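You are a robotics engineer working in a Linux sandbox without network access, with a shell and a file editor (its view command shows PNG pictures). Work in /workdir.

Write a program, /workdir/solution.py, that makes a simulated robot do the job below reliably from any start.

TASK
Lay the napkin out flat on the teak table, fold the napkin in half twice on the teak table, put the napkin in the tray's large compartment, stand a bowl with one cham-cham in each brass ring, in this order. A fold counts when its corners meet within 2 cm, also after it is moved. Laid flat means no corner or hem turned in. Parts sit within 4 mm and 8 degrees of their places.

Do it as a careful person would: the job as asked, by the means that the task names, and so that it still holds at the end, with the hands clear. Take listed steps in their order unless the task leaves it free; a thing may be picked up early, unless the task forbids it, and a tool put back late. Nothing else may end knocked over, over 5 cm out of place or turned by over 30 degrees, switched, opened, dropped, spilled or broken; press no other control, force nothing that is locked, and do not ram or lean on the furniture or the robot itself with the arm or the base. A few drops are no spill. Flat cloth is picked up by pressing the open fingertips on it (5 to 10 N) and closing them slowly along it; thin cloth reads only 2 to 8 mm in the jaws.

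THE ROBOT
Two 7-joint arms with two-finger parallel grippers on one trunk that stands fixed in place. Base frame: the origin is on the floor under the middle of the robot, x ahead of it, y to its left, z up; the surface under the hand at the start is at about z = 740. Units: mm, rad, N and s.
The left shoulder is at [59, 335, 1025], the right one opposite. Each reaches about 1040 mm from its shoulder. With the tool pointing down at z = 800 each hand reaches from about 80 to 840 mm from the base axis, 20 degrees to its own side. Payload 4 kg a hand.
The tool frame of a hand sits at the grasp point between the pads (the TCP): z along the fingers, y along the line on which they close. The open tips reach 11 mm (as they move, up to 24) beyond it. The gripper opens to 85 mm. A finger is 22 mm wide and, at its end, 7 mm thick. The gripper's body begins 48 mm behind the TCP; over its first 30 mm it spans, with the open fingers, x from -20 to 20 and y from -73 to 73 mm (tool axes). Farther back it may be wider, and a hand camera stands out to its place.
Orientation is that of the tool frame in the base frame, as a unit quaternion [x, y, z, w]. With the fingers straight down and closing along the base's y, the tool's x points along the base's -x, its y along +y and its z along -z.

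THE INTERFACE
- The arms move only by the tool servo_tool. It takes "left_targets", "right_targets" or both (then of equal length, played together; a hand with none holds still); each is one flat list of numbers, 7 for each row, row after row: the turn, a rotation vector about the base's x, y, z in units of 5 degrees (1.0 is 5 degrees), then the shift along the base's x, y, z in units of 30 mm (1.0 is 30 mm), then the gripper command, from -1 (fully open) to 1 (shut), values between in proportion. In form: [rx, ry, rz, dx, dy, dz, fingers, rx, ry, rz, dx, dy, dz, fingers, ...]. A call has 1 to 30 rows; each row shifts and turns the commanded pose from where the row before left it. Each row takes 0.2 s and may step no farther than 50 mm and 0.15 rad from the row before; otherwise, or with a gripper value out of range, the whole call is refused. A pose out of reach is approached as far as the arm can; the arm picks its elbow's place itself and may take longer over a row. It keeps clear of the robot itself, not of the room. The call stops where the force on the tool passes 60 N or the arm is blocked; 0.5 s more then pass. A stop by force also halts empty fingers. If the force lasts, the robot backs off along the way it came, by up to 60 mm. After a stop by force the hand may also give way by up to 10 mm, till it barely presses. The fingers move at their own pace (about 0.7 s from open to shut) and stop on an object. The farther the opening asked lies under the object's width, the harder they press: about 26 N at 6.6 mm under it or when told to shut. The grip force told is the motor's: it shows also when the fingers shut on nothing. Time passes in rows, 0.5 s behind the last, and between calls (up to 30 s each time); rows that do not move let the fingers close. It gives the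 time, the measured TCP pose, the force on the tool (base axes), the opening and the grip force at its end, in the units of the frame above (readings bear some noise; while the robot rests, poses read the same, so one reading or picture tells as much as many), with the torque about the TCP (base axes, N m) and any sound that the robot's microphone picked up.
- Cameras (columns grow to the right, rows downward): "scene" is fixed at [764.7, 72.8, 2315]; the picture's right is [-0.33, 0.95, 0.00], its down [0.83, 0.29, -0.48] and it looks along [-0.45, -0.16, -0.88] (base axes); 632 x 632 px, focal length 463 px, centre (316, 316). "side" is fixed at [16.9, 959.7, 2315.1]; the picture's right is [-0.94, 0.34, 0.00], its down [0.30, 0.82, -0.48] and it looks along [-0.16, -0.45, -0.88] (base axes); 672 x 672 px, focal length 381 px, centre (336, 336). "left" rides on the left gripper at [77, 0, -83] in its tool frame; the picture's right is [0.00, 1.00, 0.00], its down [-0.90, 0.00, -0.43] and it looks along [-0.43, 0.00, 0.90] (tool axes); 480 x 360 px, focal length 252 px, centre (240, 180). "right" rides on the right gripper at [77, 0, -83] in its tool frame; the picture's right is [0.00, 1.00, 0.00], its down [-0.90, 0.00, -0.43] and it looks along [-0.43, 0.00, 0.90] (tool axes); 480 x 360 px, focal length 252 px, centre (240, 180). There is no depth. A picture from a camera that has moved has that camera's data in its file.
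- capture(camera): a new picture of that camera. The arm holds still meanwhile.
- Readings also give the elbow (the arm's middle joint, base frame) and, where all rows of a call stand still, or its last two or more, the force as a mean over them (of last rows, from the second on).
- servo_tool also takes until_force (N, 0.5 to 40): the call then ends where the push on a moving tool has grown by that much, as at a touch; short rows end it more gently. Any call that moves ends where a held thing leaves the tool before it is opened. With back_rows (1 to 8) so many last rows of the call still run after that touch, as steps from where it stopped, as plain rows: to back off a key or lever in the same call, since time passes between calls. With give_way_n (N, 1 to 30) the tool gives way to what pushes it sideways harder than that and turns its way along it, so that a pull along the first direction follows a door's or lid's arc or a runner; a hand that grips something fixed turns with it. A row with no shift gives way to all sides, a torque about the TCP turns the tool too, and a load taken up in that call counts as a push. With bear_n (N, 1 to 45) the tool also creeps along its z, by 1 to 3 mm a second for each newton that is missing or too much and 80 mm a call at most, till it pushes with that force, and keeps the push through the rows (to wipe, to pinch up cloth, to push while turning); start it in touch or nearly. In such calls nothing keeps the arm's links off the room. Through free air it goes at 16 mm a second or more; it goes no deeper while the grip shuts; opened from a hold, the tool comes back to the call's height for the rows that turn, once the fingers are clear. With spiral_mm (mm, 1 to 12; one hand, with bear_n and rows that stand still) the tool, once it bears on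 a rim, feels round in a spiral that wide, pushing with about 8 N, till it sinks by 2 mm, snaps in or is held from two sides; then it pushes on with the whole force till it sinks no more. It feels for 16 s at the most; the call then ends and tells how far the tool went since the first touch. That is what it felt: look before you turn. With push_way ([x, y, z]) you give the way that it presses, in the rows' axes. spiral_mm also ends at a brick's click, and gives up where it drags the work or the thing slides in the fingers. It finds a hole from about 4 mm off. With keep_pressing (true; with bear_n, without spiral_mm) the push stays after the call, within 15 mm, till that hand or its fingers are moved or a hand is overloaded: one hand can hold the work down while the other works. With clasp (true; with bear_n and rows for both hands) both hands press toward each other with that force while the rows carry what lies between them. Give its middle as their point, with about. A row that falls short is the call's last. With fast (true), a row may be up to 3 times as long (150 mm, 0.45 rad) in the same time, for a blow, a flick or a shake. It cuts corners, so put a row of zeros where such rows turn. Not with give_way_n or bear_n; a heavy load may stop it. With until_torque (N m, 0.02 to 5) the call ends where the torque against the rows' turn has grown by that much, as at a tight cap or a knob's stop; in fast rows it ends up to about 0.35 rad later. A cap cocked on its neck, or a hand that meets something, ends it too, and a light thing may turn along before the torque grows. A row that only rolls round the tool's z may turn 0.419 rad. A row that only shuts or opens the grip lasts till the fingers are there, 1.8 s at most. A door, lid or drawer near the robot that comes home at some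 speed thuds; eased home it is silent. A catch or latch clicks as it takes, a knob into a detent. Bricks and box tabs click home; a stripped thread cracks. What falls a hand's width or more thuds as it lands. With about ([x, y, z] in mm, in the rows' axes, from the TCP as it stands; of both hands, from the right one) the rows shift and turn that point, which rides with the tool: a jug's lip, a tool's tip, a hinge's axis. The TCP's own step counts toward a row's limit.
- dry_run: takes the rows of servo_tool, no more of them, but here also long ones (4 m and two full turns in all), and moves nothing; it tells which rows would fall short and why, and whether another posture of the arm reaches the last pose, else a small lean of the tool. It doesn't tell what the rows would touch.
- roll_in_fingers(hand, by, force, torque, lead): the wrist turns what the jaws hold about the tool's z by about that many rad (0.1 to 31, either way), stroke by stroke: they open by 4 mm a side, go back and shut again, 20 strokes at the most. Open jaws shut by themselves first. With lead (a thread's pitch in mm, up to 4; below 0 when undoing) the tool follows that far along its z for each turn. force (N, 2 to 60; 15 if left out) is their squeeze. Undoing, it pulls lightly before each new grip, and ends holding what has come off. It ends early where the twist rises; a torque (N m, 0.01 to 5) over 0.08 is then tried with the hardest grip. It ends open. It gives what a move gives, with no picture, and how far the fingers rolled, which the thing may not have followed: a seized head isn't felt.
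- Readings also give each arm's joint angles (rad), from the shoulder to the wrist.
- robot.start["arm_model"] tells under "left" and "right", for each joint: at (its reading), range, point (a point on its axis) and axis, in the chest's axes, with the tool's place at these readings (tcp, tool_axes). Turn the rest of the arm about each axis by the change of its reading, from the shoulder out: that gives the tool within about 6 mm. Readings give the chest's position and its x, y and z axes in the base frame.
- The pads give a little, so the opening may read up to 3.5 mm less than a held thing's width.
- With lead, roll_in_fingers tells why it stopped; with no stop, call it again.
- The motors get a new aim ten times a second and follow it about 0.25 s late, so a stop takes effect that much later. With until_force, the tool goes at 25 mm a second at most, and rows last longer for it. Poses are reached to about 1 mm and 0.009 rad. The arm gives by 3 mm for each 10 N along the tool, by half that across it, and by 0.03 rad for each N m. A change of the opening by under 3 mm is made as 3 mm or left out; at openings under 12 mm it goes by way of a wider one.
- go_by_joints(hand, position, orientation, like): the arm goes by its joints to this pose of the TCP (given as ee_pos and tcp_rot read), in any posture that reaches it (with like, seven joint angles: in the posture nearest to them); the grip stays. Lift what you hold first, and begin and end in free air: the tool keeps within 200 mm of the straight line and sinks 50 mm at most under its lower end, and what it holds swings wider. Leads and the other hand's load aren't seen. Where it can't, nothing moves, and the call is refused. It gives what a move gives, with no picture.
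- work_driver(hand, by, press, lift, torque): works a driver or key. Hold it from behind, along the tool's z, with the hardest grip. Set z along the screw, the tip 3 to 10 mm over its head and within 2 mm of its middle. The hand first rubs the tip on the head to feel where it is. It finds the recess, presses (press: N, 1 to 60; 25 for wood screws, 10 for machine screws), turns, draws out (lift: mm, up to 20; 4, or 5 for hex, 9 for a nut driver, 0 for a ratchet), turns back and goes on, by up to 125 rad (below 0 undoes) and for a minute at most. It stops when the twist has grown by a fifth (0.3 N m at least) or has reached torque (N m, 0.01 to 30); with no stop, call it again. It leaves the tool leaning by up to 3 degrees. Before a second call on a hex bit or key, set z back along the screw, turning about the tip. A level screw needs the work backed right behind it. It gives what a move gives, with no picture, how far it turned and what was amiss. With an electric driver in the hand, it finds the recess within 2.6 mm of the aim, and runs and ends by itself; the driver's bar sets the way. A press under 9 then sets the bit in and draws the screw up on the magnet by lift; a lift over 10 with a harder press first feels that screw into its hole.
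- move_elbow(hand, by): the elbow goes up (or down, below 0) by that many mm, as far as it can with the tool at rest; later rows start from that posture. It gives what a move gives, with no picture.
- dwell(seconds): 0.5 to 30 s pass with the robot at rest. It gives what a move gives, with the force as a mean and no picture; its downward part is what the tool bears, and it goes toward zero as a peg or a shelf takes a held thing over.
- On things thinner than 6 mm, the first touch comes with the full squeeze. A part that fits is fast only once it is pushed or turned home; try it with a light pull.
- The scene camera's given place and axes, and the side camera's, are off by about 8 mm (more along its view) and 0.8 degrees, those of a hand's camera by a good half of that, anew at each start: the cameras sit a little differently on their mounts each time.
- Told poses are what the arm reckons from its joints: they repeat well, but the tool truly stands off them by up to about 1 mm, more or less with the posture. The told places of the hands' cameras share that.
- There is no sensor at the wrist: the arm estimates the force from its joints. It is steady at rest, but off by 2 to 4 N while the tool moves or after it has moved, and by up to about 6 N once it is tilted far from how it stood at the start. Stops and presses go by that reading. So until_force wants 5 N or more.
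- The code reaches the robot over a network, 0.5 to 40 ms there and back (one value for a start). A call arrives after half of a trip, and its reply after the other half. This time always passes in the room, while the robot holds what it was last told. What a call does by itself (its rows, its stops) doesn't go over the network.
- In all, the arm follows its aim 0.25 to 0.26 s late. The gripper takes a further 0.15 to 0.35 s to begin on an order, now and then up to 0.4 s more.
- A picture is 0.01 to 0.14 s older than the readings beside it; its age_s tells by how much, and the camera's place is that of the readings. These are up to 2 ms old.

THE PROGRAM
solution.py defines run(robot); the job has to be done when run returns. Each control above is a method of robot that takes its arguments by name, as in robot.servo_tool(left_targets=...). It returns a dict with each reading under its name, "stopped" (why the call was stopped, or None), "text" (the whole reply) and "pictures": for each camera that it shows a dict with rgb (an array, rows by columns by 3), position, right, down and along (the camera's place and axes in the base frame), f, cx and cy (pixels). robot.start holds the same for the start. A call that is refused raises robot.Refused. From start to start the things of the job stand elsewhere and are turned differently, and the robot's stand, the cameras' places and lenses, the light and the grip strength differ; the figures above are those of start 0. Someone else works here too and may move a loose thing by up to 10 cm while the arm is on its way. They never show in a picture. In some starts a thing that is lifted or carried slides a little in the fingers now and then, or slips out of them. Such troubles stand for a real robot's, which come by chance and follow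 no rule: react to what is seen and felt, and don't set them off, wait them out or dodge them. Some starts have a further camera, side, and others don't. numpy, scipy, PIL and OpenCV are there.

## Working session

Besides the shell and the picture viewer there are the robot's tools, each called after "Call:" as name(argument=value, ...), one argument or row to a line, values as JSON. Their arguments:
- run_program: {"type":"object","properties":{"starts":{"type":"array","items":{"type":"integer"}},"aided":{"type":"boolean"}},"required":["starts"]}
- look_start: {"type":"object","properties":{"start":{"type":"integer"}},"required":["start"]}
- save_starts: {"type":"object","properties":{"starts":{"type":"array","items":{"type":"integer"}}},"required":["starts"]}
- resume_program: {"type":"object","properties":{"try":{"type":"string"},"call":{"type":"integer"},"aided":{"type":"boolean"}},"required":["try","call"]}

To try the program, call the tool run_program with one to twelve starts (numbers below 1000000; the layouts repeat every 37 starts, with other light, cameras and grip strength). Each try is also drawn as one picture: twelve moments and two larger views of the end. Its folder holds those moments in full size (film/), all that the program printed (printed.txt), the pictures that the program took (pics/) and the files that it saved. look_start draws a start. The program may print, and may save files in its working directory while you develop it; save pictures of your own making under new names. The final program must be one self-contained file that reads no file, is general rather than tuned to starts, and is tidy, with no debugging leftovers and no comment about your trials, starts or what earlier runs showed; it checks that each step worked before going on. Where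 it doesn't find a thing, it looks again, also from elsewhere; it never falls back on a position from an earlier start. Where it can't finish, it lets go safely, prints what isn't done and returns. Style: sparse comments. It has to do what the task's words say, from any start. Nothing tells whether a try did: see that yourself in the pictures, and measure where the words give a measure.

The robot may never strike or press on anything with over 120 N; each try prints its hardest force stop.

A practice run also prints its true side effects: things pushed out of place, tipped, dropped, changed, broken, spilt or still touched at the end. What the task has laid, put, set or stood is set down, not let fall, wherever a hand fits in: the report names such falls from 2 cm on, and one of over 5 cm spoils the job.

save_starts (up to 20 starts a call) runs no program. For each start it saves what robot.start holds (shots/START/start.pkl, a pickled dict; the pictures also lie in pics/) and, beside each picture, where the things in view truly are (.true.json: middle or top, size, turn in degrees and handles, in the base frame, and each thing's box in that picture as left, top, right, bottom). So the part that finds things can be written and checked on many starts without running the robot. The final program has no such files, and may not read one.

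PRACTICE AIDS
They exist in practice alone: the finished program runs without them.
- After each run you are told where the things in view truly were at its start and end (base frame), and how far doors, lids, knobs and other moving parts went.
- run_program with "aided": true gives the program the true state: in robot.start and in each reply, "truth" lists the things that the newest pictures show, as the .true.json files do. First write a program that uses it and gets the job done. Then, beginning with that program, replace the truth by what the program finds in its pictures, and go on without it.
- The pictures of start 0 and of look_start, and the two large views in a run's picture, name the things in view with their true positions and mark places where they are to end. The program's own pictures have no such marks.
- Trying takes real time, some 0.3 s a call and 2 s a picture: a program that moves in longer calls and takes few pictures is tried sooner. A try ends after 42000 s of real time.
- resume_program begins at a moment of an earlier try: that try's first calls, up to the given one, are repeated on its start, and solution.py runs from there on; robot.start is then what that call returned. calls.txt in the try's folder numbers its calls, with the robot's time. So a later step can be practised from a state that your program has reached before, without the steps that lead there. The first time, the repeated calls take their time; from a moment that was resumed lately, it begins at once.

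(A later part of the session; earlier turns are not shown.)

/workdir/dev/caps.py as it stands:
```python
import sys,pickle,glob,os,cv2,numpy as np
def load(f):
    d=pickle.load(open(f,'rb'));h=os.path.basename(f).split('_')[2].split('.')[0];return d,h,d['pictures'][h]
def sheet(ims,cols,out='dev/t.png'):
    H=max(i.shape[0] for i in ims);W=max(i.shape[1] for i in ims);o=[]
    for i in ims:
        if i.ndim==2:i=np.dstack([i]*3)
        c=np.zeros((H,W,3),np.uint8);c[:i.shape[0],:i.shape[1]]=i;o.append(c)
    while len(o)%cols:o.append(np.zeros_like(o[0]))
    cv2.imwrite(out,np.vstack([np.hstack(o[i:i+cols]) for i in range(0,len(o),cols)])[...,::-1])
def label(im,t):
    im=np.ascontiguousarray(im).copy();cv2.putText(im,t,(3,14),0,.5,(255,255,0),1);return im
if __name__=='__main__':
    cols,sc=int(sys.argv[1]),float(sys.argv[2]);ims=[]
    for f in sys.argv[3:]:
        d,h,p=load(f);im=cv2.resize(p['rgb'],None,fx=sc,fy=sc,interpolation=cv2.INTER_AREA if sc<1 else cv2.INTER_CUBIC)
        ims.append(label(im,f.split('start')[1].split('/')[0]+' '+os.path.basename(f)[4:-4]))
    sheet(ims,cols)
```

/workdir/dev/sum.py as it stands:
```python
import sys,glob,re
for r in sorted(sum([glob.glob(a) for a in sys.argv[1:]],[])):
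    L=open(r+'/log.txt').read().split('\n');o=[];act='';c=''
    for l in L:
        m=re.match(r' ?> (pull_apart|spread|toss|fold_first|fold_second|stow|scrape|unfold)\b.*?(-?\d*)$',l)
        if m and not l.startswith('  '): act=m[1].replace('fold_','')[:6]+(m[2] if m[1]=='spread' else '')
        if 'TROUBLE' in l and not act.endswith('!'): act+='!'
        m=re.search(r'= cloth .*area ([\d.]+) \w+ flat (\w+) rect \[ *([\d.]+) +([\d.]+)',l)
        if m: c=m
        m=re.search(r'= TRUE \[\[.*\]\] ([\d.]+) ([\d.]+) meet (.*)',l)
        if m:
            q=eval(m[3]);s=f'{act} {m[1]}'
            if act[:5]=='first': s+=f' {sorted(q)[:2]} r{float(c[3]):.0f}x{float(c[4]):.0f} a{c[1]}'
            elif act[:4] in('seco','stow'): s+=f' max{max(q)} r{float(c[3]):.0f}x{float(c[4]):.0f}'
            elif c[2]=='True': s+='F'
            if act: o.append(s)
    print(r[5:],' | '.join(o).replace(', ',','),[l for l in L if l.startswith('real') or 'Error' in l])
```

```bash
cd /workdir; grep -h RESULT runs/068*/log.txt runs/067*/log.txt; grep -h "RESULT chang" runs/065*/log.txt; ls runs/068*; tail -5 runs/068*/printed.txt
```

```text
RESULT start: max 24 v [-16.   2.  -2. -16.] u [15.  5. -5.  7.] z [3. 1. 1. 1.]
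RESULT dragged: max 26 v [-18.   1.  -1. -15.] u [15.  5. -5.  7.] z [4. 1. 1. 1.] moved v [-3. -1.  0.  0.] u [0. 0. 0. 0.]
RESULT wiped 5 F0.2: max 26 v [-18.   1.  -1. -15.] u [15.  5. -5.  7.] z [4. 1. 1. 1.] moved v [0. 0. 0. 0.] u [0. 0. 0. 0.]
RESULT wiped 4 F-0.3: max 23 v [-15.   1.  -1. -15.] u [14.  5. -5.  7.] z [4. 2. 1. 1.] moved v [3. 0. 0. 0.] u [-1.  0.  0.  0.]
RESULT wiped 3 F0.3: max 17 v [ -6.   2.  -2. -14.] u [ 7.  5. -5.  7.] z [5. 1. 1. 1.] moved v [20. 11. 10. 11.] u [-11.  -4.  -4.  -4.]
RESULT wiped 2 F0.2: max 18 v [ -6.   2.  -2. -13.] u [ 8.  4. -4. 10.] z [5. 1. 1. 1.] moved v [27. 27. 26. 27.] u [-17. -19. -18. -15.]
RESULT free: max 18 v [ -6.   2.  -2. -13.] u [ 8.  4. -4. 10.] z [5. 1. 1. 1.] moved v [0. 0. 0. 0.] u [0. 0. 0. 0.]
RESULT stow: max 11 v [ -6.   0.  -0. -10.] u [ 3.  4. -4.  3.] z [9. 5. 5. 5.]
RESULT wiped 5 F1.2: max 11 v [ -6.   0.  -0. -10.] u [ 3.  4. -4.  3.] z [10.  5.  5.  5.] moved v [0. 0. 0. 0.] u [0. 0. 0. 0.]
RESULT wiped 4 F0.5: max 13 v [ -5.   0.  -0. -11.] u [ 2.  4. -4.  4.] z [9. 5. 5. 5.] moved v [6. 5. 5. 4.] u [-3. -2. -2. -1.]
RESULT wiped 3 F1.6: max 12 v [-1. -0.  0. -7.] u [ 2.  4. -4.  4.] z [15.  5.  5.  5.] moved v [13.  9. 10. 13.] u [-4. -3. -4. -4.]
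RESULT start: max 24 v [-16.   2.  -2. -16.] u [15.  5. -5.  7.] z [3. 1. 1. 1.]
RESULT   down 15 F0.7: max 24 v [-16.   2.  -2. -16.] u [15.  5. -5.  7.] z [3. 1. 1. 1.] moved v [0. 0. 0. 0.] u [0. 0. 0. 0.]
RESULT wiped 15: max 24 v [-16.   2.  -2. -16.] u [15.  5. -5.  7.] z [3. 1. 1. 1.] moved v [0. 0. 0. 0.] u [0. 0. 0. 0.]
RESULT   down 11 F0.7: max 24 v [-16.   2.  -2. -16.] u [15.  5. -5.  7.] z [3. 1. 1. 1.] moved v [0. 0. 0. 0.] u [0. 0. 0. 0.]
RESULT wiped 11: max 24 v [-16.   2.  -2. -16.] u [15.  5. -5.  7.] z [3. 1. 1. 1.] moved v [0. 0. 0. 0.] u [0. 0. 0. 0.]
RESULT   down 8 F0.4: max 24 v [-16.   2.  -2. -16.] u [15.  5. -5.  7.] z [3. 1. 1. 1.] moved v [0. 0. 0. 0.] u [0. 0. 0. 0.]
RESULT wiped 8: max 24 v [-16.   2.  -2. -16.] u [15.  5. -5.  7.] z [3. 1. 1. 1.] moved v [0. 0. 0. 0.] u [0. 0. 0. 0.]
RESULT   down 6 F0.2: max 24 v [-16.   2.  -2. -16.] u [15.  5. -5.  7.] z [3. 1. 1. 1.] moved v [0. 0. 0. 0.] u [0. 0. 0. 0.]
RESULT wiped 6: max 24 v [-16.   2.  -2. -16.] u [15.  5. -5.  7.] z [3. 1. 1. 1.] moved v [0. 0. 0. 0.] u [0. 0. 0. 0.]
RESULT   down 4.5 F0.8: max 24 v [-16.   2.  -2. -16.] u [15.  5. -5.  7.] z [3. 1. 1. 1.] moved v [0. 0. 0. 0.] u [0. 0. 0. 0.]
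RESULT wiped 4.5: max 18 v [ -6.   3.  -3. -14.] u [ 9.  4. -4.  9.] z [4. 1. 1. 1.] moved v [42. 33. 31. 34.] u [-32. -26. -24. -23.]
 RESULT chang [[6, 26, -211], [9, 14, -209], [18, 4, -205], [22, 29, -196]] [2.1, 84.7]
 RESULT chang [[9, 12, -206], [0, 44, -195], [-10, 32, -200], [4, 16, -203]] [2.0, 85.1]
 RESULT chang [[8, 2, -207], [17, 32, -195], [3, 33, -208], [3, 11, -209]] [1.9, 85.2]
 RESULT chang [[-28, 36, -216], [0, 4, -199], [39, 36, -200], [-5, 38, -206]] [85.1, 1.2]
 RESULT chang [[23, 20, -204], [33, 40, -192], [30, 41, -203], [19, 32, -203]] [85.0, 2.2]
 RESULT chang [[9, 16, -211], [20, -8, -209], [27, -28, -193], [14, 26, -203]] [2.1, 85.1]
 RESULT chang [[1, -5, -209], [14, -3, -197], [15, 6, -197], [10, 6, -208]] [2.9, 85.1]
 RESULT chang [[-5, -15, -209], [6, -17, -201], [5, 6, -207], [0, 6, -206]] [84.8, 2.5]
 RESULT chang [[21, 21, -205], [20, 45, -192], [18, 44, -206], [21, 27, -204]] [84.7, 2.1]
 RESULT chang [[15, 36, -206], [17, 5, -208], [28, 0, -195], [25, 53, -192]] [1.9, 85.1]
 RESULT chang [[6, 18, -210], [2, 57, -196], [-2, 38, -210], [-5, 21, -207]] [1.7, 85.1]
calls.txt
cap_000_left_look_at_napkin.pkl
cap_001_right_look_at_napkin.pkl
cap_002_left_look_at_napkin.pkl
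cap_003_right_look_at_napkin.pkl
cap_004_left_look_at_napkin.pkl
cap_005_right_look_at_napkin.pkl
cap_006_left_look_at_napkin.pkl
cap_007_right_look_at_napkin.pkl
cloth_01.pkl
cloth_02.pkl
cloth_03.pkl
cloth_04.pkl
film
film.png
log.txt
pics
printed.txt
solution.py
state_32_stow.pkl
free: max 18 v [ -6   2  -2 -13] u [ 8  4 -4 10] z [5 1 1 1] moved v [0 0 0 0] u [0 0 0 0]
stow: max 11 v [ -6   0  -0 -10] u [ 3  4 -4  3] z [9 5 5 5]
wiped 5 F1.2: max 11 v [ -6   0  -0 -10] u [ 3  4 -4  3] z [10  5  5  5] moved v [0 0 0 0] u [0 0 0 0]
wiped 4 F0.5: max 13 v [ -5   0  -0 -11] u [ 2  4 -4  4] z [9 5 5 5] moved v [6 5 5 4] u [-3 -2 -2 -1]
wiped 3 F1.6: max 12 v [-1 -0  0 -7] u [ 2  4 -4  4] z [15  5  5  5] moved v [13  9 10 13] u [-4 -3 -4 -4]
```

```bash
cd /workdir; grep -h RESULT runs/061*/log.txt runs/062*/log.txt | cut -c1-200; python3 dev/sum.py 'runs/065*'; python3 dev/f2.py 6 300 'second|stow' 'runs/065*'
```

```text
RESULT start: max 41 rad [-11.   5.  -5. -12.] tan [-38.  -3.   3. -28.] z [3. 1. 1. 1.] K [380.  62.]
RESULT   slid 10.4 deg: max 41 rad [-11.   6.  -6. -12.] tan [-38.  -3.   3. -29.] z [5. 1. 1. 1.] K [340.  56.] moved tan [37. 41. 38. 36.] rad [10.  3.  2.  8.]
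RESULT dressed i40 F4 w0: max 41 rad [-10.   5.  -5. -12.] tan [-38.  -3.   3. -29.] z [3. 1. 1. 1.] K [340.  56.] moved tan [37. 41. 38. 36.] rad [11.  3.  2.  8.]
RESULT pinched: max 320 x [114. 111. 136. 136.] y [ 154.  168. -146. -151.] z [-29. -31. -31. -31.] w 2.1
RESULT hung: max 27 x [ 5. -5.  0.  4.] y [37. 38. 18. 13.] z [-197. -209. -208. -209.] w 2.1
RESULT laid: max 18 rad [-7.  4. -4. -6.] tan [-15.   0.  -0.  -7.] z [5. 5. 2. 1.] K [416.  69.]
RESULT free: max 18 rad [-7.  4. -4. -7.] tan [-14.   0.  -0.  -7.] z [5. 4. 2. 1.] K [416.  67.]
065_start593 pull_a 0.34 | spread-90 0.93 | spread0 0.95 | spread-90 0.79 | spread0 0.99 | spread 1.0F | first 0.5 [6,17] r162x321 a0.526 | second 0.25 max35 r162x165 | stow 0.24 max31 r161x163 ['real 4360']
065_start596 pull_a 0.4 | spread0 0.98F | first 0.5 [12,15] r163x325 a0.525 | second 0.26 max20 r159x166 | stow 0.26 max16 r162x167 ['real 2086']
065_start598 pull_a 0.38 | spread0 0.99 | spread 0.99F | first 0.51 [6,14] r164x328 a0.537 | second 0.27 max26 r168x174 | stow 0.27 max17 r170x170 ['real 3627']
065_start601 pull_a 0.3 | spread-90 0.76 | spread0 0.96 | spread 1.0F | first 0.51 [7,11] r166x324 a0.528 | second 0.27 max89 r169x200 | stow 0.34 max188 r227x306 ['real 3630']
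065_start605 pull_a 0.45 | spread0 0.98F | first 0.5 [7,11] r163x322 a0.526 | second 0.26 max19 r161x166 | stow 0.27 max15 r163x169 ['real 2008']
065_start609 pull_a 0.27 | spread-90 0.65 | spread-90 0.79 | spread0 0.97F | first 0.51 [7,18] r162x322 a0.529 | second 0.26 max58 r161x169 | stow 0.26 max16 r162x165 ['real 3359']
065_start612 pull_a 0.42 | spread0 0.94 | spread-90 0.93 | spread0 0.98 | spread 0.98 | spread 0.99F | first 0.51 [4,9] r165x325 a0.536 | second 0.27 max27 r166x168 | stow 0.27 max27 r172x174 ['real 4495']
065_start614 pull_a 0.35 | spread-90 0.85 | spread0 0.99F | first 0.5 [4,9] r163x318 a0.524 | second 0.27 max22 r163x165 | stow 0.27 max17 r156x173 ['real 2916']
065_start615 pull_a 0.42 | spread0 0.98F | first 0.5 [7,10] r164x319 a0.522 | second 0.26 max15 r160x167 | stow 0.27 max39 r165x175 | stow! 0.27 max39 r165x175 | stow! 0.27 max39 r163x177 ['real 2288']
065_start618 pull_a 0.28 | spread90 0.81 | spread90 0.84 | spread0 0.98F | first 0.5 [1,13] r163x326 a0.536 | second 0.26 max39 r160x172 | stow 0.26 max24 r164x167 ['real 3426']
065_start622 pull_a 0.43 | spread0 0.99F | first 0.5 [8,10] r164x320 a0.523 | second 0.25 max32 r155x167 | stow 0.26 max33 r162x172 ['real 2397']
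065_start626  ['real 516']
```

View /workdir/dev/t.png

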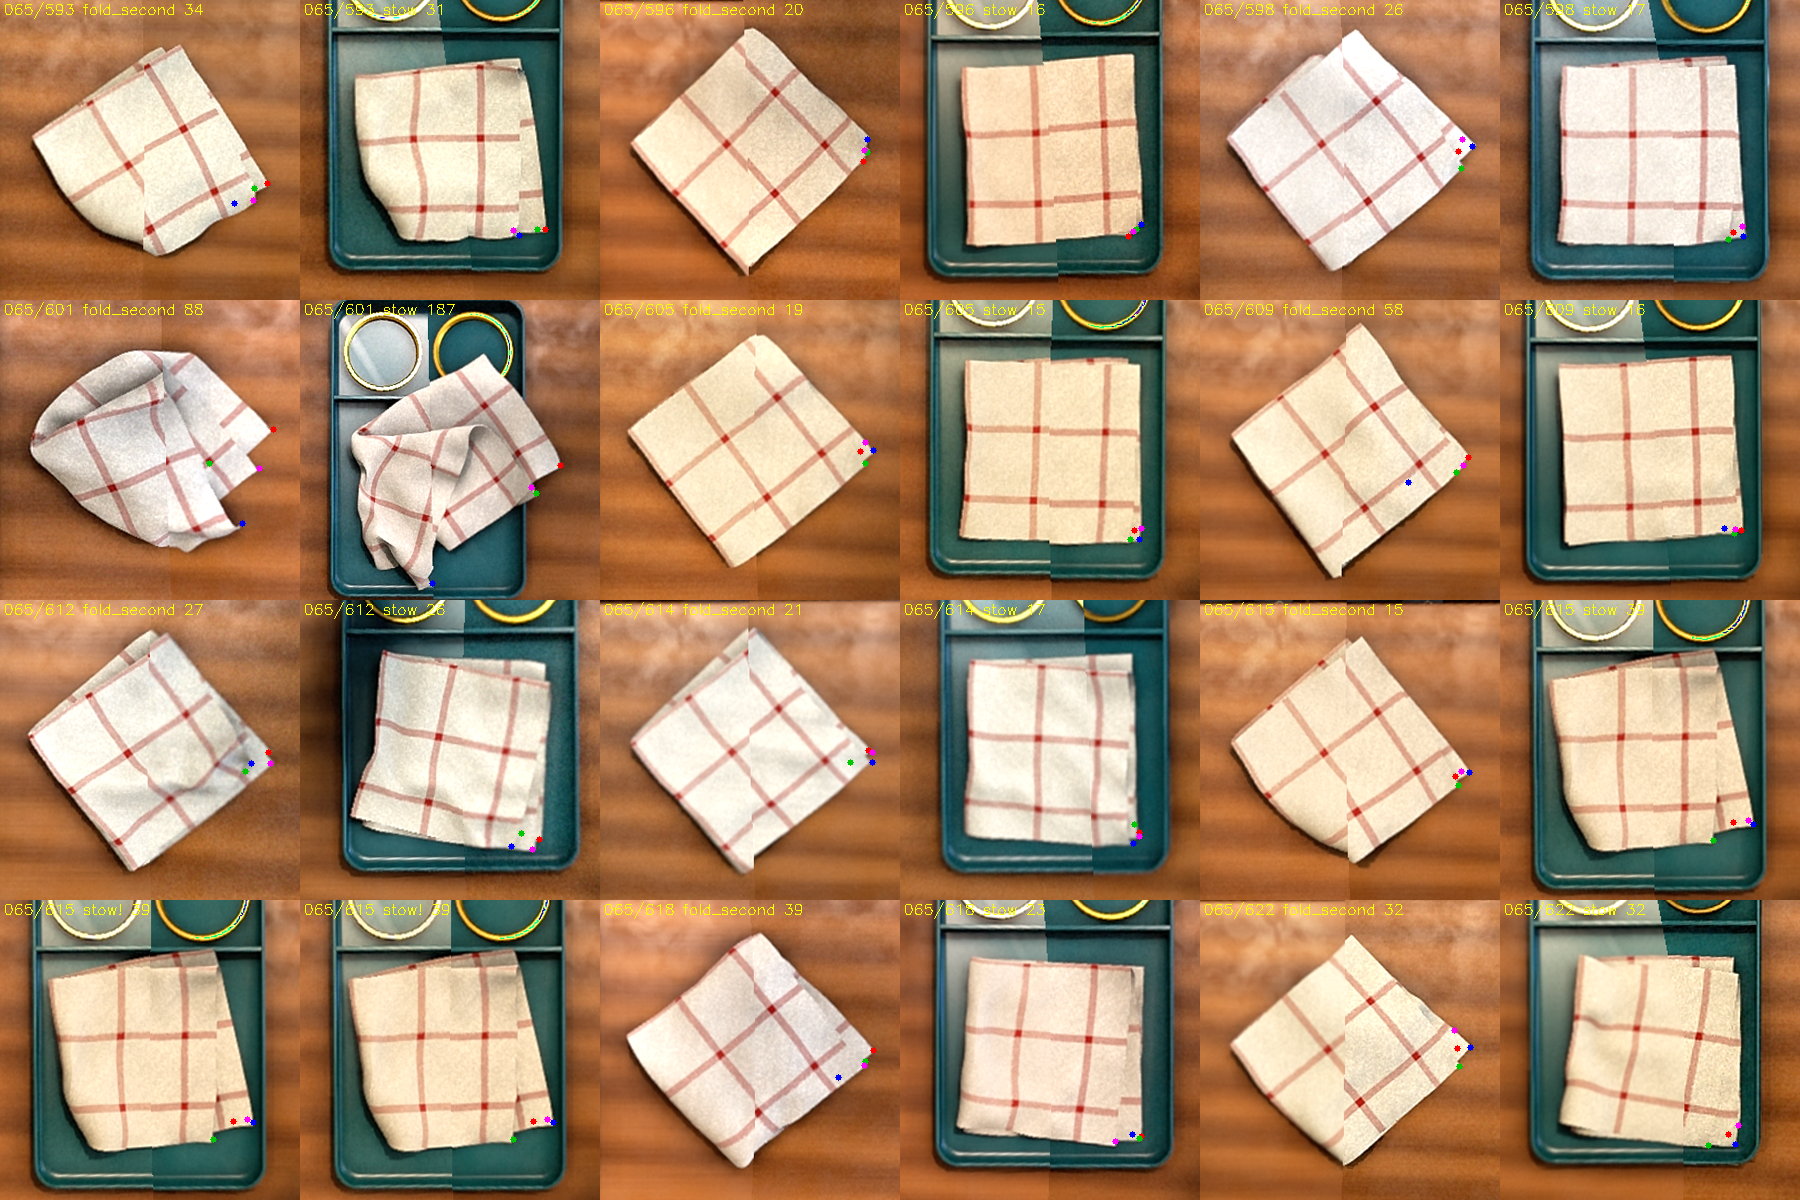

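```bash
cd /workdir; cat dev/t17.py; ls shots/1 shots/1/pics; python3 - <<'E'
import json,glob
for s in range(37):
    T={}
    for f in glob.glob(f'shots/{s}/**/*.true.json',recursive=True):
        d=json.load(open(f))
        d=d if isinstance(d,list) else d.get('things',d)
        for t in d:
            T.setdefault(t['name'],set()).add(tuple(round(v) for v in t['centre'][:2]))
    tr=list(T['teal tray'])[0];top=tr[1]+105;cx=tr[0]+100;fr=max(cx-290+35,min(300,cx+290-470))
    print(s,'tablefront',cx-290,'front',fr,'top',top,'plate',[(p[0]-fr,p[1]-top-70) for p in T['sweets plate']],'bowls',[(p[0]-fr,p[1]-top-38) for p in T['steel katori bowl']])
E
```

```text
src=open('/workdir/dev/t15.py').read().split('for tx,ty')[0];exec(src)
import json
class FakeArms(Arms):
    def __init__(s): s.pose={h:aside(h) for h in HANDS};s.reading={h+'_joint angles':[0]*7 for h in HANDS};s.reset();s.drift={}
    def reset(s): s.gap=999;s.lean=0;s.step=0;s.rows=0;s.bad=0;s.low=0
    def width(s,h): return 2.0
    def force(s,h): return np.array([0,0,7.5*(s.pose[h][2]<746)])
    def play(s,path):
        s.rows+=len(path)+1.5
        for a,b in zip(path,path[1:]):
            s.pose.update(b);s.reading.update({h+'_ee_pos':tool_frame(p)[0] for h,p in b.items()});s.gap=min(s.gap,gap(s.pose))
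            for h in b:
                s.step=max(s.step,norm(tool_frame(a[h])[0]-tool_frame(b[h])[0]),50/.15*(tool_frame(a[h])[1]*tool_frame(b[h])[1].inv()).magnitude())
                if b[h][6]<60: s.lean=max(s.lean,norm(b[h][4:6]));s.low=max(s.low,norm(b[h][4:6])*(b[h][2]<755))
                tcp,turn=tool_frame(b[h]);s.bad=max(s.bad,norm(tcp-WRIST*turn.apply([0,0,1])-SHOULDER[h]))
class Rect:
    def __init__(s,c,hx,hy): s.centre=np.array(c,float);s.q=s.centre+np.array([(-hx,-hy),(hx,-hy),(hx,hy),(-hx,hy)])
    def quadrangle(s): return s.q
    def stripe(s,p,a): return p
    def tips(s): return {'left':Corner(0,s.q[3],way(-90),way(0)),'right':Corner(1,s.q[0],way(0),way(90))}
class Diamond(Rect):
    def __init__(s,c): s.centre=np.array(c,float);s.q=s.centre+np.array([(0,-112),(112,0),(0,112),(-112,0)])
_fold=Folder.fold
def fold(s,grips,moves,c):
    if len(grips)==1:
        h,=grips;print('    ',h,grips[h][4:6].round(),[l[h][4:6].round().astype(int).tolist() for l in moves[0] if h in l][::2])
    _fold(s,grips,moves,c)
Folder.fold=fold
tables=set()
for k in range(37):
    d=json.load(open(glob.glob(f'/workdir/shots/{k}/pics/*scene*.true.json')[0]));d=d if isinstance(d,list) else d['things']
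    tables|={tuple((t.get('centre') or t.get('top'))[:2]) for t in d if t['name']=='teak table'}
for c in sorted(tables):
    c=np.array(c);arms=FakeArms();sc=Scene(arms);sc.table=c+np.outer((-.5,.5),TABLE_SIZE);sc.tray=c+(-100,-308)+np.outer((-.5,.5),TRAY_SIZE);sc.plate=c+(0,260);sc.bowls=[]
    arms.wall=sc.table[1,0]+5;f=Folder(sc,None);f.centred=lambda h,g:g;out=[];flat=Rect(f.middle,155,155)
    f.stretch=lambda half,xy,h:by_corners(114)
    def draw(h):
        f.pinch_corners({h:f.corner_grips(flat.tips())[h]});f.draw_out(h)
    for name,job in dict(s0=lambda:f.spread(f.corner_grips(flat.tips()),0),sR=lambda:f.spread(f.corner_grips(flat.tips()),-90),sL=lambda:f.spread(f.corner_grips(flat.tips()),90),
        scL=lambda:arms.move(by_corners(114).at(f.middle,330)) or arms.reset() or arms.move(*f.scraping(by_corners(114),'left')),scR=lambda:arms.move(by_corners(114).at(f.middle,330)) or arms.reset() or arms.move(*f.scraping(by_corners(114),'right')),dL=lambda:draw('left'),dR=lambda:draw('right'),f1=lambda:f.fold_first(flat),f2=lambda:f.fold_second(Rect((max(f.front+50,500-.65*(335-abs(f.lane)))+55,f.lane),80,158)),st=lambda:f.stow(Diamond((f.front+100,sc.tray[1,1]+150)))).items():
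        if len(sys.argv)>1 and name not in sys.argv: continue
        sc.look_pair=None;arms.travel({h:view(h,np.array([f.middle[0],f.lane+95*sd,TABLE]),340,90*sd) for h,sd in SIDE.items()});arms.reset()
        try: job();out.append(f'{name} g{arms.gap:.0f} l{arms.lean:.0f}/{arms.low:.0f}'+(f' STEP{arms.step:.0f}' if arms.step>49.5 else '')+(f' FAR{arms.bad:.0f}' if arms.bad>726 else ''))
        except Exception as e: out.append(f'{name} X {str(e)[-22:]}')
    print(c.astype(int),'|'.join(out))
shots/1:
pics
start.pkl

shots/1/pics:
000_left.json
000_left.png
000_left.true.json
000_right.json
000_right.png
000_right.true.json
000_scene.json
000_scene.png
000_scene.true.json
000_side.json
000_side.png
000_side.true.jsonTraceback (most recent call last):
  File "<stdin>", line 8, in <module>
KeyError: 'centre'
```

```bash
cd /workdir; ls sim; wc -l sim/*.py; cat sim/m.py; for r in 039 040 041 055 056 057 062 063 064; do stat -c '%n %w %y' runs/${r}*/log.txt; done
```

```text
a.py
b.py
bad.pkl
c.py
e.py
go.sh
jobs1
jobs2
l.py
last.pkl
lasts1.pkl
lasts2.pkl
m.py
out1
out2
sec.py
strip.pkl
strip1.pkl
v.py
vv.py
w.py
    5 sim/a.py
    9 sim/b.py
    4 sim/c.py
   12 sim/e.py
    9 sim/l.py
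  144 sim/m.py
   13 sim/sec.py
    4 sim/v.py
    6 sim/vv.py
  145 sim/w.py
  351 total
# my own toy model of napkin + two grippers, driven by the same Folder code
import os;os.environ['OMP_NUM_THREADS']='1';os.environ['OPENBLAS_NUM_THREADS']='1'
import sys,time,pickle,mujoco,warnings;warnings.simplefilter("ignore");mujoco.set_mju_user_warning(lambda s:None)
for p in ('p1','p2','p3','p4'): exec(open(f'/workdir/dev/{p}.py').read())
np.set_printoptions(precision=1,suppress=True,linewidth=200)
N=17;CORN=[(N-1,0),(N-1,N-1),(0,N-1),(0,0)]
def xml(young=1e2,mass=.02,mu=.8,table=.5,dt=.001,tray=(0,0),its=100,flip=1,rad=.0007,damp=.0001,solver='CG',hard=.97,**k):
    g=''.join(f'''<body name="m{h}" mocap="true" pos="0 {s} 1"/><body name="h{h}" pos="0 {s} 1" gravcomp="1"><freejoint/><inertial pos="0 0 0" mass="1" diaginertia=".01 .01 .01"/>'''+
      ''.join(f'''<body gravcomp="1"><joint name="j{h}{k}" type="slide" axis="0 {sg} 0" damping="60" armature=".3" range="0 .05"/><geom type="mesh" mesh="f" pos="0 {sg*.0035} -.022" mass=".05" friction="1.2" contype="2" conaffinity="5" solref=".004 1" solimp="{hard} {hard} .001" priority="1"/></body>''' for k,sg in((0,1),(1,-1)))+'</body>' for h,s in SIDE.items())
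    tx,ty=np.array(tray)/1e3
    t=''.join(f'<geom type="box" pos="{tx+x} {ty+y} {.74+z/2}" size="{a} {b} {z/2}" friction="{table}" contype="1" conaffinity="0"/>' for x,y,a,b,z in((0,0,.155,.105,.004),(0,.103,.155,.002,.018),(0,-.103,.155,.002,.018),(.153,0,.002,.105,.018),(-.052,0,.002,.105,.018)))
    e=k.get('edge');top=f'<geom type="plane" size="2 2 .1" pos="0 0 .74" friction="{table}" contype="1" conaffinity="0"/>'
    if e: top=f'<geom type="box" size=".4 .6 .02" pos="{e/1e3+.403} 0 .72" friction="{table}" contype="1" conaffinity="0"/><geom type="capsule" size=".003" fromto="{e/1e3+.003} -.5 .737 {e/1e3+.003} .5 .737" friction="{table}" contype="2" conaffinity="4" priority="2"/>'
    pts=''.join(f'<body name="v{i*N+j}" pos="{(i-8)*.0194} {(j-8)*.0194} 0"><joint type="slide" axis="1 0 0"/><joint type="slide" axis="0 1 0"/><joint type="slide" axis="0 0 1"/><geom size="{rad}" mass="{mass/N/N}" friction=".01" contype="0" conaffinity="1"/></body>' for i in range(N) for j in range(N));el=[]
    for i in range(N-1):
        for j in range(N-1):
            a,b,c,d=i*N+j,(i+1)*N+j,(i+1)*N+j+1,i*N+j+1
            el+=[a,b,d,b,c,d] if flip else [a,b,c,a,c,d]
    patches='';E=np.array(el).reshape(16,16,6);P=k.get('patch',4)
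    for i in range(0,16,P):
        for j in range(0,16,P):
            u,inv=np.unique(E[i:i+P,j:j+P],return_inverse=True)
            patches+=f"""<flex name="p{i}_{j}" dim="2" body="{' '.join(f'v{x}' for x in u)}" vertex="{'0 0 0 '*len(u)}" element="{' '.join(map(str,inv.ravel()))}" radius="{rad}"><contact contype="4" conaffinity="6" selfcollide="auto" internal="false" friction="{mu}" solref=".006 1" solimp=".9 .95 .001" condim="3"/></flex>"""
    return f'''<mujoco><size memory="200M"/><option timestep="{dt}" solver="{solver}" iterations="{its}" tolerance="1e-6" jacobian="sparse" integrator="Euler" cone="{k.get('cone','pyramidal')}" impratio="{k.get('imp',1)}"/>
<asset><mesh name="f" vertex="-0.011 -0.0035 -0.022 -0.011 -0.0035 0.022 -0.011 0.0035 -0.022 -0.011 0.0035 0.022 0.011 -0.0035 -0.022 0.011 -0.0035 0.022 0.011 0.0035 -0.022 0.011 0.0035 0.022"/></asset><default><geom solref=".004 1" solimp="{hard} {hard} .001"/></default><worldbody>{top}{t}{g}
{pts}</worldbody><deformable><flex name="c" dim="2" body="{' '.join(f'v{i}' for i in range(N*N))}" vertex="{'0 0 0 '*N*N}" element="{' '.join(map(str,el))}" radius="{rad}">
<elasticity young="{young}" poisson="0" thickness=".001" elastic2d="bend" damping="{damp}"/>
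<contact contype="0" conaffinity="0" selfcollide="none" internal="false"/></flex>{patches}</deformable>
<equality><flex flex="c" solref=".004 1" solimp="{k.get('soft',.95)} .99 .001"/>{''.join(f'<weld body1="m{h}" body2="h{h}" solref=".035 1" solimp=".2 .2 .001"/><joint joint1="j{h}0" joint2="j{h}1" solref=".005 1"/>' for h in HANDS)}{''.join(f'<connect body1="v{i}" body2="h{h}" anchor="0 0 0" active="false" solref=".004 1" solimp=".99 .99 .001"/>' for h in HANDS for i in range(24))}</equality>
<actuator>{''.join(f'<position joint="j{h}{k}" kp="8000" forcerange="-30 30" forcelimited="true"/>' for h in HANDS for k in(0,1))}</actuator></mujoco>'''
class Toy(Arms):
    def __init__(s,**k):
        s.m=mujoco.MjModel.from_xml_string(xml(**k));s.d=mujoco.MjData(s.m);s.pose={h:aside(h) for h in HANDS};s.drift={};s.wall=9999;s.snaps=[];s.shut=k.get('shut',3.5);s.glued={};s.T=.2
        s.reading={h+'_joint angles':[0]*7 for h in HANDS};s.b=s.m.flex_vertbodyid[:N*N];s.qa=s.m.jnt_qposadr[s.m.body_jntadr[s.b]][0];s.m.dof_damping[16:]=k.get('air',2e-4)
        s.put(s.pose);s.kd,s.ks,s.kx=k.get('kd',1.6e-5),k.get('ks',0),k.get('kx',0);el=s.m.flex_elem.reshape(-1,3)[:512];E={}
        for t in el:
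            for a in range(3): E.setdefault(tuple(sorted((t[a],t[a-1]))),[]).append(t[a-2])
        s.H=np.array([(*e,*o) for e,o in E.items() if len(o)==2]);I=np.arange(N*N).reshape(N,N);s.rest=s.m.body_pos[s.b].copy()
        s.S=np.r_[np.c_[I[2:].ravel(),I[:-2].ravel()],np.c_[I[:,2:].ravel(),I[:,:-2].ravel()]] if not s.kx else s.H[:,2:];s.L=np.linalg.norm(s.rest[s.S[:,0]]-s.rest[s.S[:,1]],axis=1)
    def bend(s):
        x=s.d.qpos[s.qa:].reshape(-1,3)+s.rest;F=np.zeros((N*N,3))
        def add(i,g):
            for c in range(3): F[:,c]+=np.bincount(i,g[:,c],N*N)
        if s.kd:
            a,b,c,d=(x[i] for i in s.H.T);e=b-a;l=np.linalg.norm(e,axis=1)[:,None];n1,n2=np.cross(e,c-a),np.cross(d-a,e);A1,A2=(n1*n1).sum(1)[:,None],(n2*n2).sum(1)[:,None]
            th=np.arctan2((np.cross(n1,n2)*e/l).sum(1),(n1*n2).sum(1))[:,None];gc,gd=-l*n1/A1,-l*n2/A2;tc,td=((c-a)*e).sum(1)[:,None]/l**2,((d-a)*e).sum(1)[:,None]/l**2;M=-s.kd*th*(l/.0194)**2
            add(s.H.T.ravel(),np.vstack([M*g for g in(-(1-tc)*gc-(1-td)*gd,-tc*gc-td*gd,gc,gd)]))
        if s.ks or s.kx:
            e=x[s.S[:,0]]-x[s.S[:,1]];l=np.linalg.norm(e,axis=1)+1e-6;g=((s.ks or s.kx)*(s.L-l)/l)[:,None]*e;add(s.S.T.ravel(),np.vstack([g,-g]))
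        s.d.qfrc_applied[16:]=F.ravel()
    def aim(s,h,p):
        i=HANDS.index(h);s.d.mocap_pos[i]=p[:3]/1e3;s.d.mocap_quat[i]=np.roll(tool_frame(p)[1].as_quat(),1);s.d.ctrl[2*i:2*i+2]=max(p[6],s.shut)/2e3
    def put(s,poses):
        for h,p in poses.items():
            i=HANDS.index(h);s.aim(h,p);s.d.qpos[9*i:9*i+9]=*s.d.mocap_pos[i],*s.d.mocap_quat[i],p[6]/2e3,p[6]/2e3;s.pose[h]=p;s.reading[h+'_ee_pos']=tool_frame(p)[0]
    def travel(s,t): s.put({h:t.get(h,aside(h)) for h in HANDS})
    @property
    def v(s): return 1e3*(s.d.qpos[s.qa:].reshape(-1,3)+s.m.body_pos[s.b]).reshape(N,N,3)
    def set(s,v): s.d.qpos[s.qa:]=(v.reshape(-1,3)/1e3-s.m.body_pos[s.b]).ravel();s.d.qvel[:]=0
    def width(s,h): i=HANDS.index(h);return max(1.01,1e3*s.d.qpos[9*i+7:9*i+9].sum())
    def force(s,h):
        i=HANDS.index(h);return s.d.efc_force[s.d.efc_type==0][7*i:7*i+3]*1.0 if 0 else (s.d.qpos[9*i:9*i+3]-s.d.mocap_pos[i])*3300
    def wait(s,t):
        for _ in range(int(t/s.m.opt.timestep)):
            if s.kd or s.ks or s.kx: s.bend()
            mujoco.mj_step(s.m,s.d)
    def snap(s,tag=''): s.snaps.append((tag,s.v.copy(),{h:(s.d.qpos[9*i:9*i+9].copy()) for i,h in enumerate(HANDS)}))
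    def feel(s,h,on):
        i=HANDS.index(h);g=[j for j in range(s.m.ngeom) if s.m.body_rootid[s.m.geom_bodyid[j]]==s.m.body('h'+h).id]
        s.m.geom_contype[g]=2*on;s.m.geom_conaffinity[g]=5*on
    def glue(s,h,width):
        e=s.m.neq-48+24*HANDS.index(h)
        if width>9 and h in s.glued: s.d.eq_active[e:e+24]=0;s.glued.pop(h);s.feel(h,1)
    def pin(s,h,ids,world):
        i=HANDS.index(h);e=s.m.neq-48+24*i;q=s.d.qpos[9*i:9*i+7];loc=Rotation.from_quat(np.roll(q[3:],-1)).inv().apply(world/1e3-q[:3]);s.glued[h]=ids
        for n,j in enumerate(ids): s.m.eq_obj1id[e+n]=s.b[j];s.m.eq_data[e+n,:6]=0,0,0,*loc[n];s.d.eq_active[e+n]=1
    def ideal(s,grips,still=None,top=()):
        s.put(grips);v=s.v.reshape(-1,3).copy();plan={}
        for h,g in grips.items():
            s.feel(h,0);a,c=way(g[3]),way(g[3]+90);x,y=(v[:,:2]-g[:2])@a,(v[:,:2]-g[:2])@c;band=abs(x)<17
            y0=y[band][np.argmin(abs(y[band]))];ids=np.flatnonzero(band&(abs(y-y0)<27));k=np.round((y[ids]-y0)/19.4)
            lay=np.array([sum((abs(x[ids]-x[j])<9.7)&(k==kj)&(v[ids,2]<v[j,2])) for j,kj in zip(ids,k)])
            if h in top: ids,k,lay=ids[lay>0],k[lay>0],lay[lay>0]*0
            plan[h]=ids,k,lay,g[:2]+np.outer(x[ids],a),c,y0,(still[h]*g[6]/2 if still else np.zeros(2))
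        for t in np.linspace(0,1,60):
            for h,(ids,k,lay,base,c,y0,sh) in plan.items():
                s.aim(h,changed(grips[h],t*sh,width=(1-t)*grips[h][6]));half=(1-t)*19.4+t*(.8+1.6*lay)
                w=np.c_[base+np.outer(k*half+(1-t)*y0,c)+t*sh,740.8+1.5*lay+(k==0)*np.sqrt(19.4**2-((1-t)*19.4+t*1.5)**2)]
                u=min(1,5*t);s.pin(h,ids,u*w+(1-u)*v[ids])
            s.wait(.02)
        s.pose.update({h:changed(g,plan[h][-1],width=0) for h,g in grips.items()});s.snap('shut');s.move(raised(dict((h,s.pose[h]) for h in grips),22,step=9))
    def play(s,path):
        k=10
        for a,b in zip(path,path[1:]):
            for j in range(k):
                for h in b: s.aim(h,a[h]+(b[h]-a[h])*(j+1)/k)
                s.wait(s.T/k+1e-9)
            s.snap()
            for h in b: s.glue(h,b[h][6])
        s.wait(.2);s.pose.update(path[-1]);s.reading.update({h+'_ee_pos':tool_frame(p)[0] for h,p in path[-1].items()})
    def corners(s): return np.array([s.v[c] for c in CORN])
    def meet(s): q=s.corners();return [round(norm(q[i]-q[j])) for i,j in((0,1),(1,2),(2,3),(3,0),(0,2),(1,3))]
class Seen:
    def __init__(s,arms):
        v=arms.v.reshape(-1,3);s.centre=v[:,:2].mean(0);m=np.zeros((1400,1400),'u1')
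        for e in arms.m.flex_elem.reshape(-1,3)[:512]: cv2.fillPoly(m,[np.round(v[e,:2]+(0,700)).astype('i')[:,::-1].copy()],1)
        s.mask=m>0;s.plan=type('P',(),dict(origin=np.array([0,-700.]),scale=1));s.outline=Cloth.trace(s);s.area=m.sum()
    quadrangle=Cloth.quadrangle
def world(c=(583,-42),**k):
    c=np.array(c,float);arms=Toy(tray=c+(-100,-308),**k);sc=Scene(arms);sc.table=c+np.outer((-.5,.5),TABLE_SIZE);sc.tray=c+(-100,-308)+np.outer((-.5,.5),TRAY_SIZE);sc.plate=c+(0,300);sc.bowls=[]
    f=Folder(sc,None);f.centred=lambda h,g:g;f.pinch=arms.ideal
    v=arms.v;v[...,:2]+=f.middle;v[...,2]=740.8;arms.set(v);return arms,f
def draw(arms,snaps,views=((0,90),(-35,25)),size=230,name='/workdir/dev/t%s.png'%os.environ.get('O',''),cols=8,half=150):
    el=arms.m.flex_elem.reshape(-1,3)[:512];ims=[];ij=np.mgrid[:N,:N].reshape(2,-1).T[el].mean(1)
    col=np.array([(235,90,80),(90,200,90),(100,130,245),(230,120,230)])[np.select([(ij[:,0]>8)&(ij[:,1]<8),ij[:,0]>8,ij[:,1]>8],[0,1,2],3)]
    for tag,v,hands in snaps:
        v=v.reshape(-1,3);c=(v.max(0)+v.min(0))/2;colm=[]
        for az,elv in views:
            d=np.array([*(np.cos(np.radians(elv))*way(az)),-np.sin(np.radians(elv))]);r=np.array([*way(az-90),0]);u=np.cross(r,d);k=size/2/half
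            px=lambda p:np.round(16*(np.stack([(p-c)@r,-(p-c)@u],-1)*k+size/2)).astype('i')
            im=np.full((size,size,3),50,'u1')
            for t in np.arange(-200,201,50):
                for a,b in(((t,-200),(t,200)),((-200,t),(200,t))): cv2.line(im,*map(tuple,px(np.array([[*(c[:2]+a),740],[*(c[:2]+b),740]]))),(75,75,75),1,cv2.LINE_AA,4)
            zb=np.full((size,size),1e9);P=px(v)/16;dep=v@d;n=np.cross(v[el[:,1]]-v[el[:,0]],v[el[:,2]]-v[el[:,0]]);n/=np.linalg.norm(n,axis=1)[:,None]+1e-9
            for e,cc,nn in zip(el,col,n):
                p=P[e];lo=np.maximum(np.floor(p.min(0)).astype(int),0);hi=np.minimum(np.ceil(p.max(0)).astype(int)+1,size);M=np.c_[p,np.ones(3)]
                if (hi<=lo).any() or abs(np.linalg.det(M))<1e-3: continue
                X,Y=np.meshgrid(np.arange(lo[0],hi[0]),np.arange(lo[1],hi[1]));w=np.dstack([X,Y,np.ones(X.shape)])@np.linalg.inv(M);z=w@dep[e];sl=(slice(lo[1],hi[1]),slice(lo[0],hi[0]))
                ok=(w>-.02).all(-1)&(z<zb[sl]);zb[sl][ok]=z[ok];im[sl][ok]=(cc*(.45+.55*abs(nn@unit(d+.6*r-.6*u)))*(1-.25*(w.min(-1)<.05))[...,None])[ok]
            for q in hands.values():
                R=Rotation.from_quat(np.roll(q[3:7],-1))
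                for sg in(1,-1): cv2.polylines(im,[px(q[:3]*1e3+R.apply([(x,sg*(q[7]*1e3+3),z) for x,z in((-11,-44),(-11,0),(11,0),(11,-44))]))],0,(255,255,0),1,cv2.LINE_AA,4)
            colm.append(im)
        im=np.vstack(colm);cv2.putText(im,tag,(3,13),0,.42,(255,255,255),1);ims.append(im)
    ims+=[ims[0]*0]*(-len(ims)%cols);cv2.imwrite(name,np.vstack([np.hstack(ims[i:i+cols]) for i in range(0,len(ims),cols)])[...,::-1])
def some(snaps,n,a=0): return [(f'{i} '+snaps[i][0],)+snaps[i][1:] for i in np.linspace(a,len(snaps)-1,n).round().astype(int)]
def strip(arms,f,up=14,shear=0,at=None):
    """the state after fold 1, made by hand"""
    v=arms.v;x0=f.front+25 if at is None else at
    for i in range(N):
        k=abs(i-8);top=i>8
        v[i,:,0]=x0+(0 if k==0 else np.sqrt(19.4**2-(up-(3 if top else 0))**2)+(k-1)*19.4)
        v[i,:,2]=740.75+(up if k==0 else 1.6*top+1.4*(top and k==1));v[i,:,1]-=shear*k/8*top
    arms.set(v);arms.wait(.6)
runs/039_start469/log.txt 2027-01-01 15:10:31.347417895 +0000 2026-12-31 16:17:54.597091464 +0000
runs/040_start469/log.txt 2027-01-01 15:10:31.347417895 +0000 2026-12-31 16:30:02.642126872 +0000
runs/041_start469/log.txt 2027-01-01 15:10:31.347417895 +0000 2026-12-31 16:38:28.877059879 +0000
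runs/055_start522/log.txt 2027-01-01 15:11:09.767419516 +0000 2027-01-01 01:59:53.496932699 +0000
runs/056_start522/log.txt 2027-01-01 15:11:09.767419516 +0000 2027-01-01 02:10:38.146200303 +0000
runs/057_start522/log.txt 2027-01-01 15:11:09.767419516 +0000 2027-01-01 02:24:56.067351810 +0000
runs/062_start562/log.txt 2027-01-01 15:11:43.483420938 +0000 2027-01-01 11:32:02.856140803 +0000
runs/063_start562/log.txt 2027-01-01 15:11:43.483420938 +0000 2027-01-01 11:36:40.991632799 +0000
runs/064_start562/log.txt 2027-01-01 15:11:43.483420938 +0000 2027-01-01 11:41:25.811767870 +0000
```

```bash
cd /workdir; python3 - <<'E'
import json,glob
for s in range(37):
    T={}
    d=json.load(open(glob.glob(f'shots/{s}/pics/*scene*.true.json')[0]));d=d if isinstance(d,list) else d['things']
    for t in d:
        T.setdefault(t['name'],[]).append(tuple(round(v) for v in (t.get('centre') or t.get('top'))[:2]))
    try:
        c=T['teak table'][0];top=c[1]-308+105;cx=c[0];fr=max(cx-290+35,min(300,cx+290-470))
        print(s,c,'front',fr,'top',top,'plate',[(p[0]-fr,p[1]-top-70) for p in T.get('sweets plate',[])],'bowls',[(p[0]-fr,p[1]-top-38) for p in T.get('steel katori bowl',[])])
    except KeyError as e: print(s,e)
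E
```

```text
0 (633, -42) front 378 top -245 plate [(297, 422)] bowls [(160, 567), (22, 370)]
1 (683, 8) front 428 top -195 plate [(289, 393)] bowls [(47, 551), (72, 428)]
2 (583, -142) front 328 top -345 plate [(274, 386)] bowls [(70, 547), (80, 374)]
3 (483, 8) front 300 top -195 plate [(158, 412)] bowls [(-32, 604), (-21, 481)]
4 (583, -42) front 328 top -245 plate [(283, 348)] bowls [(79, 571), (38, 394)]
5 'teak table'
6 (633, -142) front 378 top -345 plate [(237, 429)] bowls [(60, 524), (28, 387)]
7 (483, 8) front 300 top -195 plate [(116, 390)] bowls [(-45, 579), (-58, 327)]
8 (583, -92) front 328 top -295 plate [(188, 372)] bowls [(28, 556), (164, 584)]
9 (483, 58) front 300 top -145 plate [(243, 425)] bowls [(76, 579), (-2, 457)]
10 (533, -42) front 300 top -245 plate [(176, 420)] bowls [(-3, 536), (23, 418)]
11 (683, -92) front 428 top -295 plate [(311, 406)] bowls [(89, 601), (54, 401)]
12 (583, -92) front 328 top -295 plate [(272, 316)] bowls [(-3, 570), (95, 367)]
13 (683, 308) front 428 top 105 plate [] bowls [(59, 533), (49, 415)]
14 (633, -42) front 378 top -245 plate [(322, 361)] bowls [(122, 562), (29, 421)]
15 (583, -42) front 328 top -245 plate [(276, 309)] bowls [(115, 578), (44, 415)]
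16 (683, 8) front 428 top -195 plate [(232, 320)] bowls [(74, 508), (82, 374)]
17 (683, 8) front 428 top -195 plate [(265, 351)] bowls [(-15, 530), (29, 367)]
18 (633, -92) front 378 top -295 plate [(289, 332)] bowls [(144, 511), (18, 384)]
19 (633, -92) front 378 top -295 plate [(186, 433)] bowls [(38, 560), (43, 403)]
20 (483, -92) front 300 top -295 plate [(234, 320)] bowls [(50, 477), (31, 371)]
21 (533, -242) front 300 top -445 plate [(235, 460)] bowls [(35, 550), (64, 400)]
22 (733, -142) front 478 top -345 plate [(206, 418)] bowls [(37, 574), (26, 387)]
23 (683, 208) front 428 top 5 plate [(241, 419)] bowls [(55, 556), (30, 421)]
24 (533, 58) front 300 top -145 plate [(163, 431)] bowls [(20, 563), (6, 386)]
25 (483, -42) front 300 top -245 plate [(246, 402)] bowls [(18, 580), (15, 462)]
26 (483, 8) front 300 top -195 plate [(257, 365)] bowls [(34, 550), (34, 417)]
27 (533, -242) front 300 top -445 plate [(267, 386)] bowls [(90, 539), (92, 406)]
28 (683, 8) front 428 top -195 plate [(311, 381)] bowls [(148, 484), (31, 528)]
29 (683, 8) front 428 top -195 plate [(231, 446)] bowls [(31, 528), (24, 348)]
30 (683, -92) front 428 top -295 plate [(259, 331)] bowls [(126, 562), (50, 359)]
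31 (633, -42) front 378 top -245 plate [(241, 443)] bowls [(52, 471), (67, 356)]
32 (583, -42) front 328 top -245 plate [(287, 435)] bowls [(52, 609), (64, 430)]
33 (483, 58) front 300 top -145 plate [(117, 389)] bowls [(-22, 581), (-50, 416)]
34 (533, 8) front 300 top -195 plate [(238, 337)] bowls [(53, 507), (-5, 340)]
35 (683, 8) front 428 top -195 plate [(269, 433)] bowls [(120, 586), (61, 353)]
36 (533, 58) front 300 top -145 plate [(260, 377)] bowls [(49, 532), (71, 402)]
```

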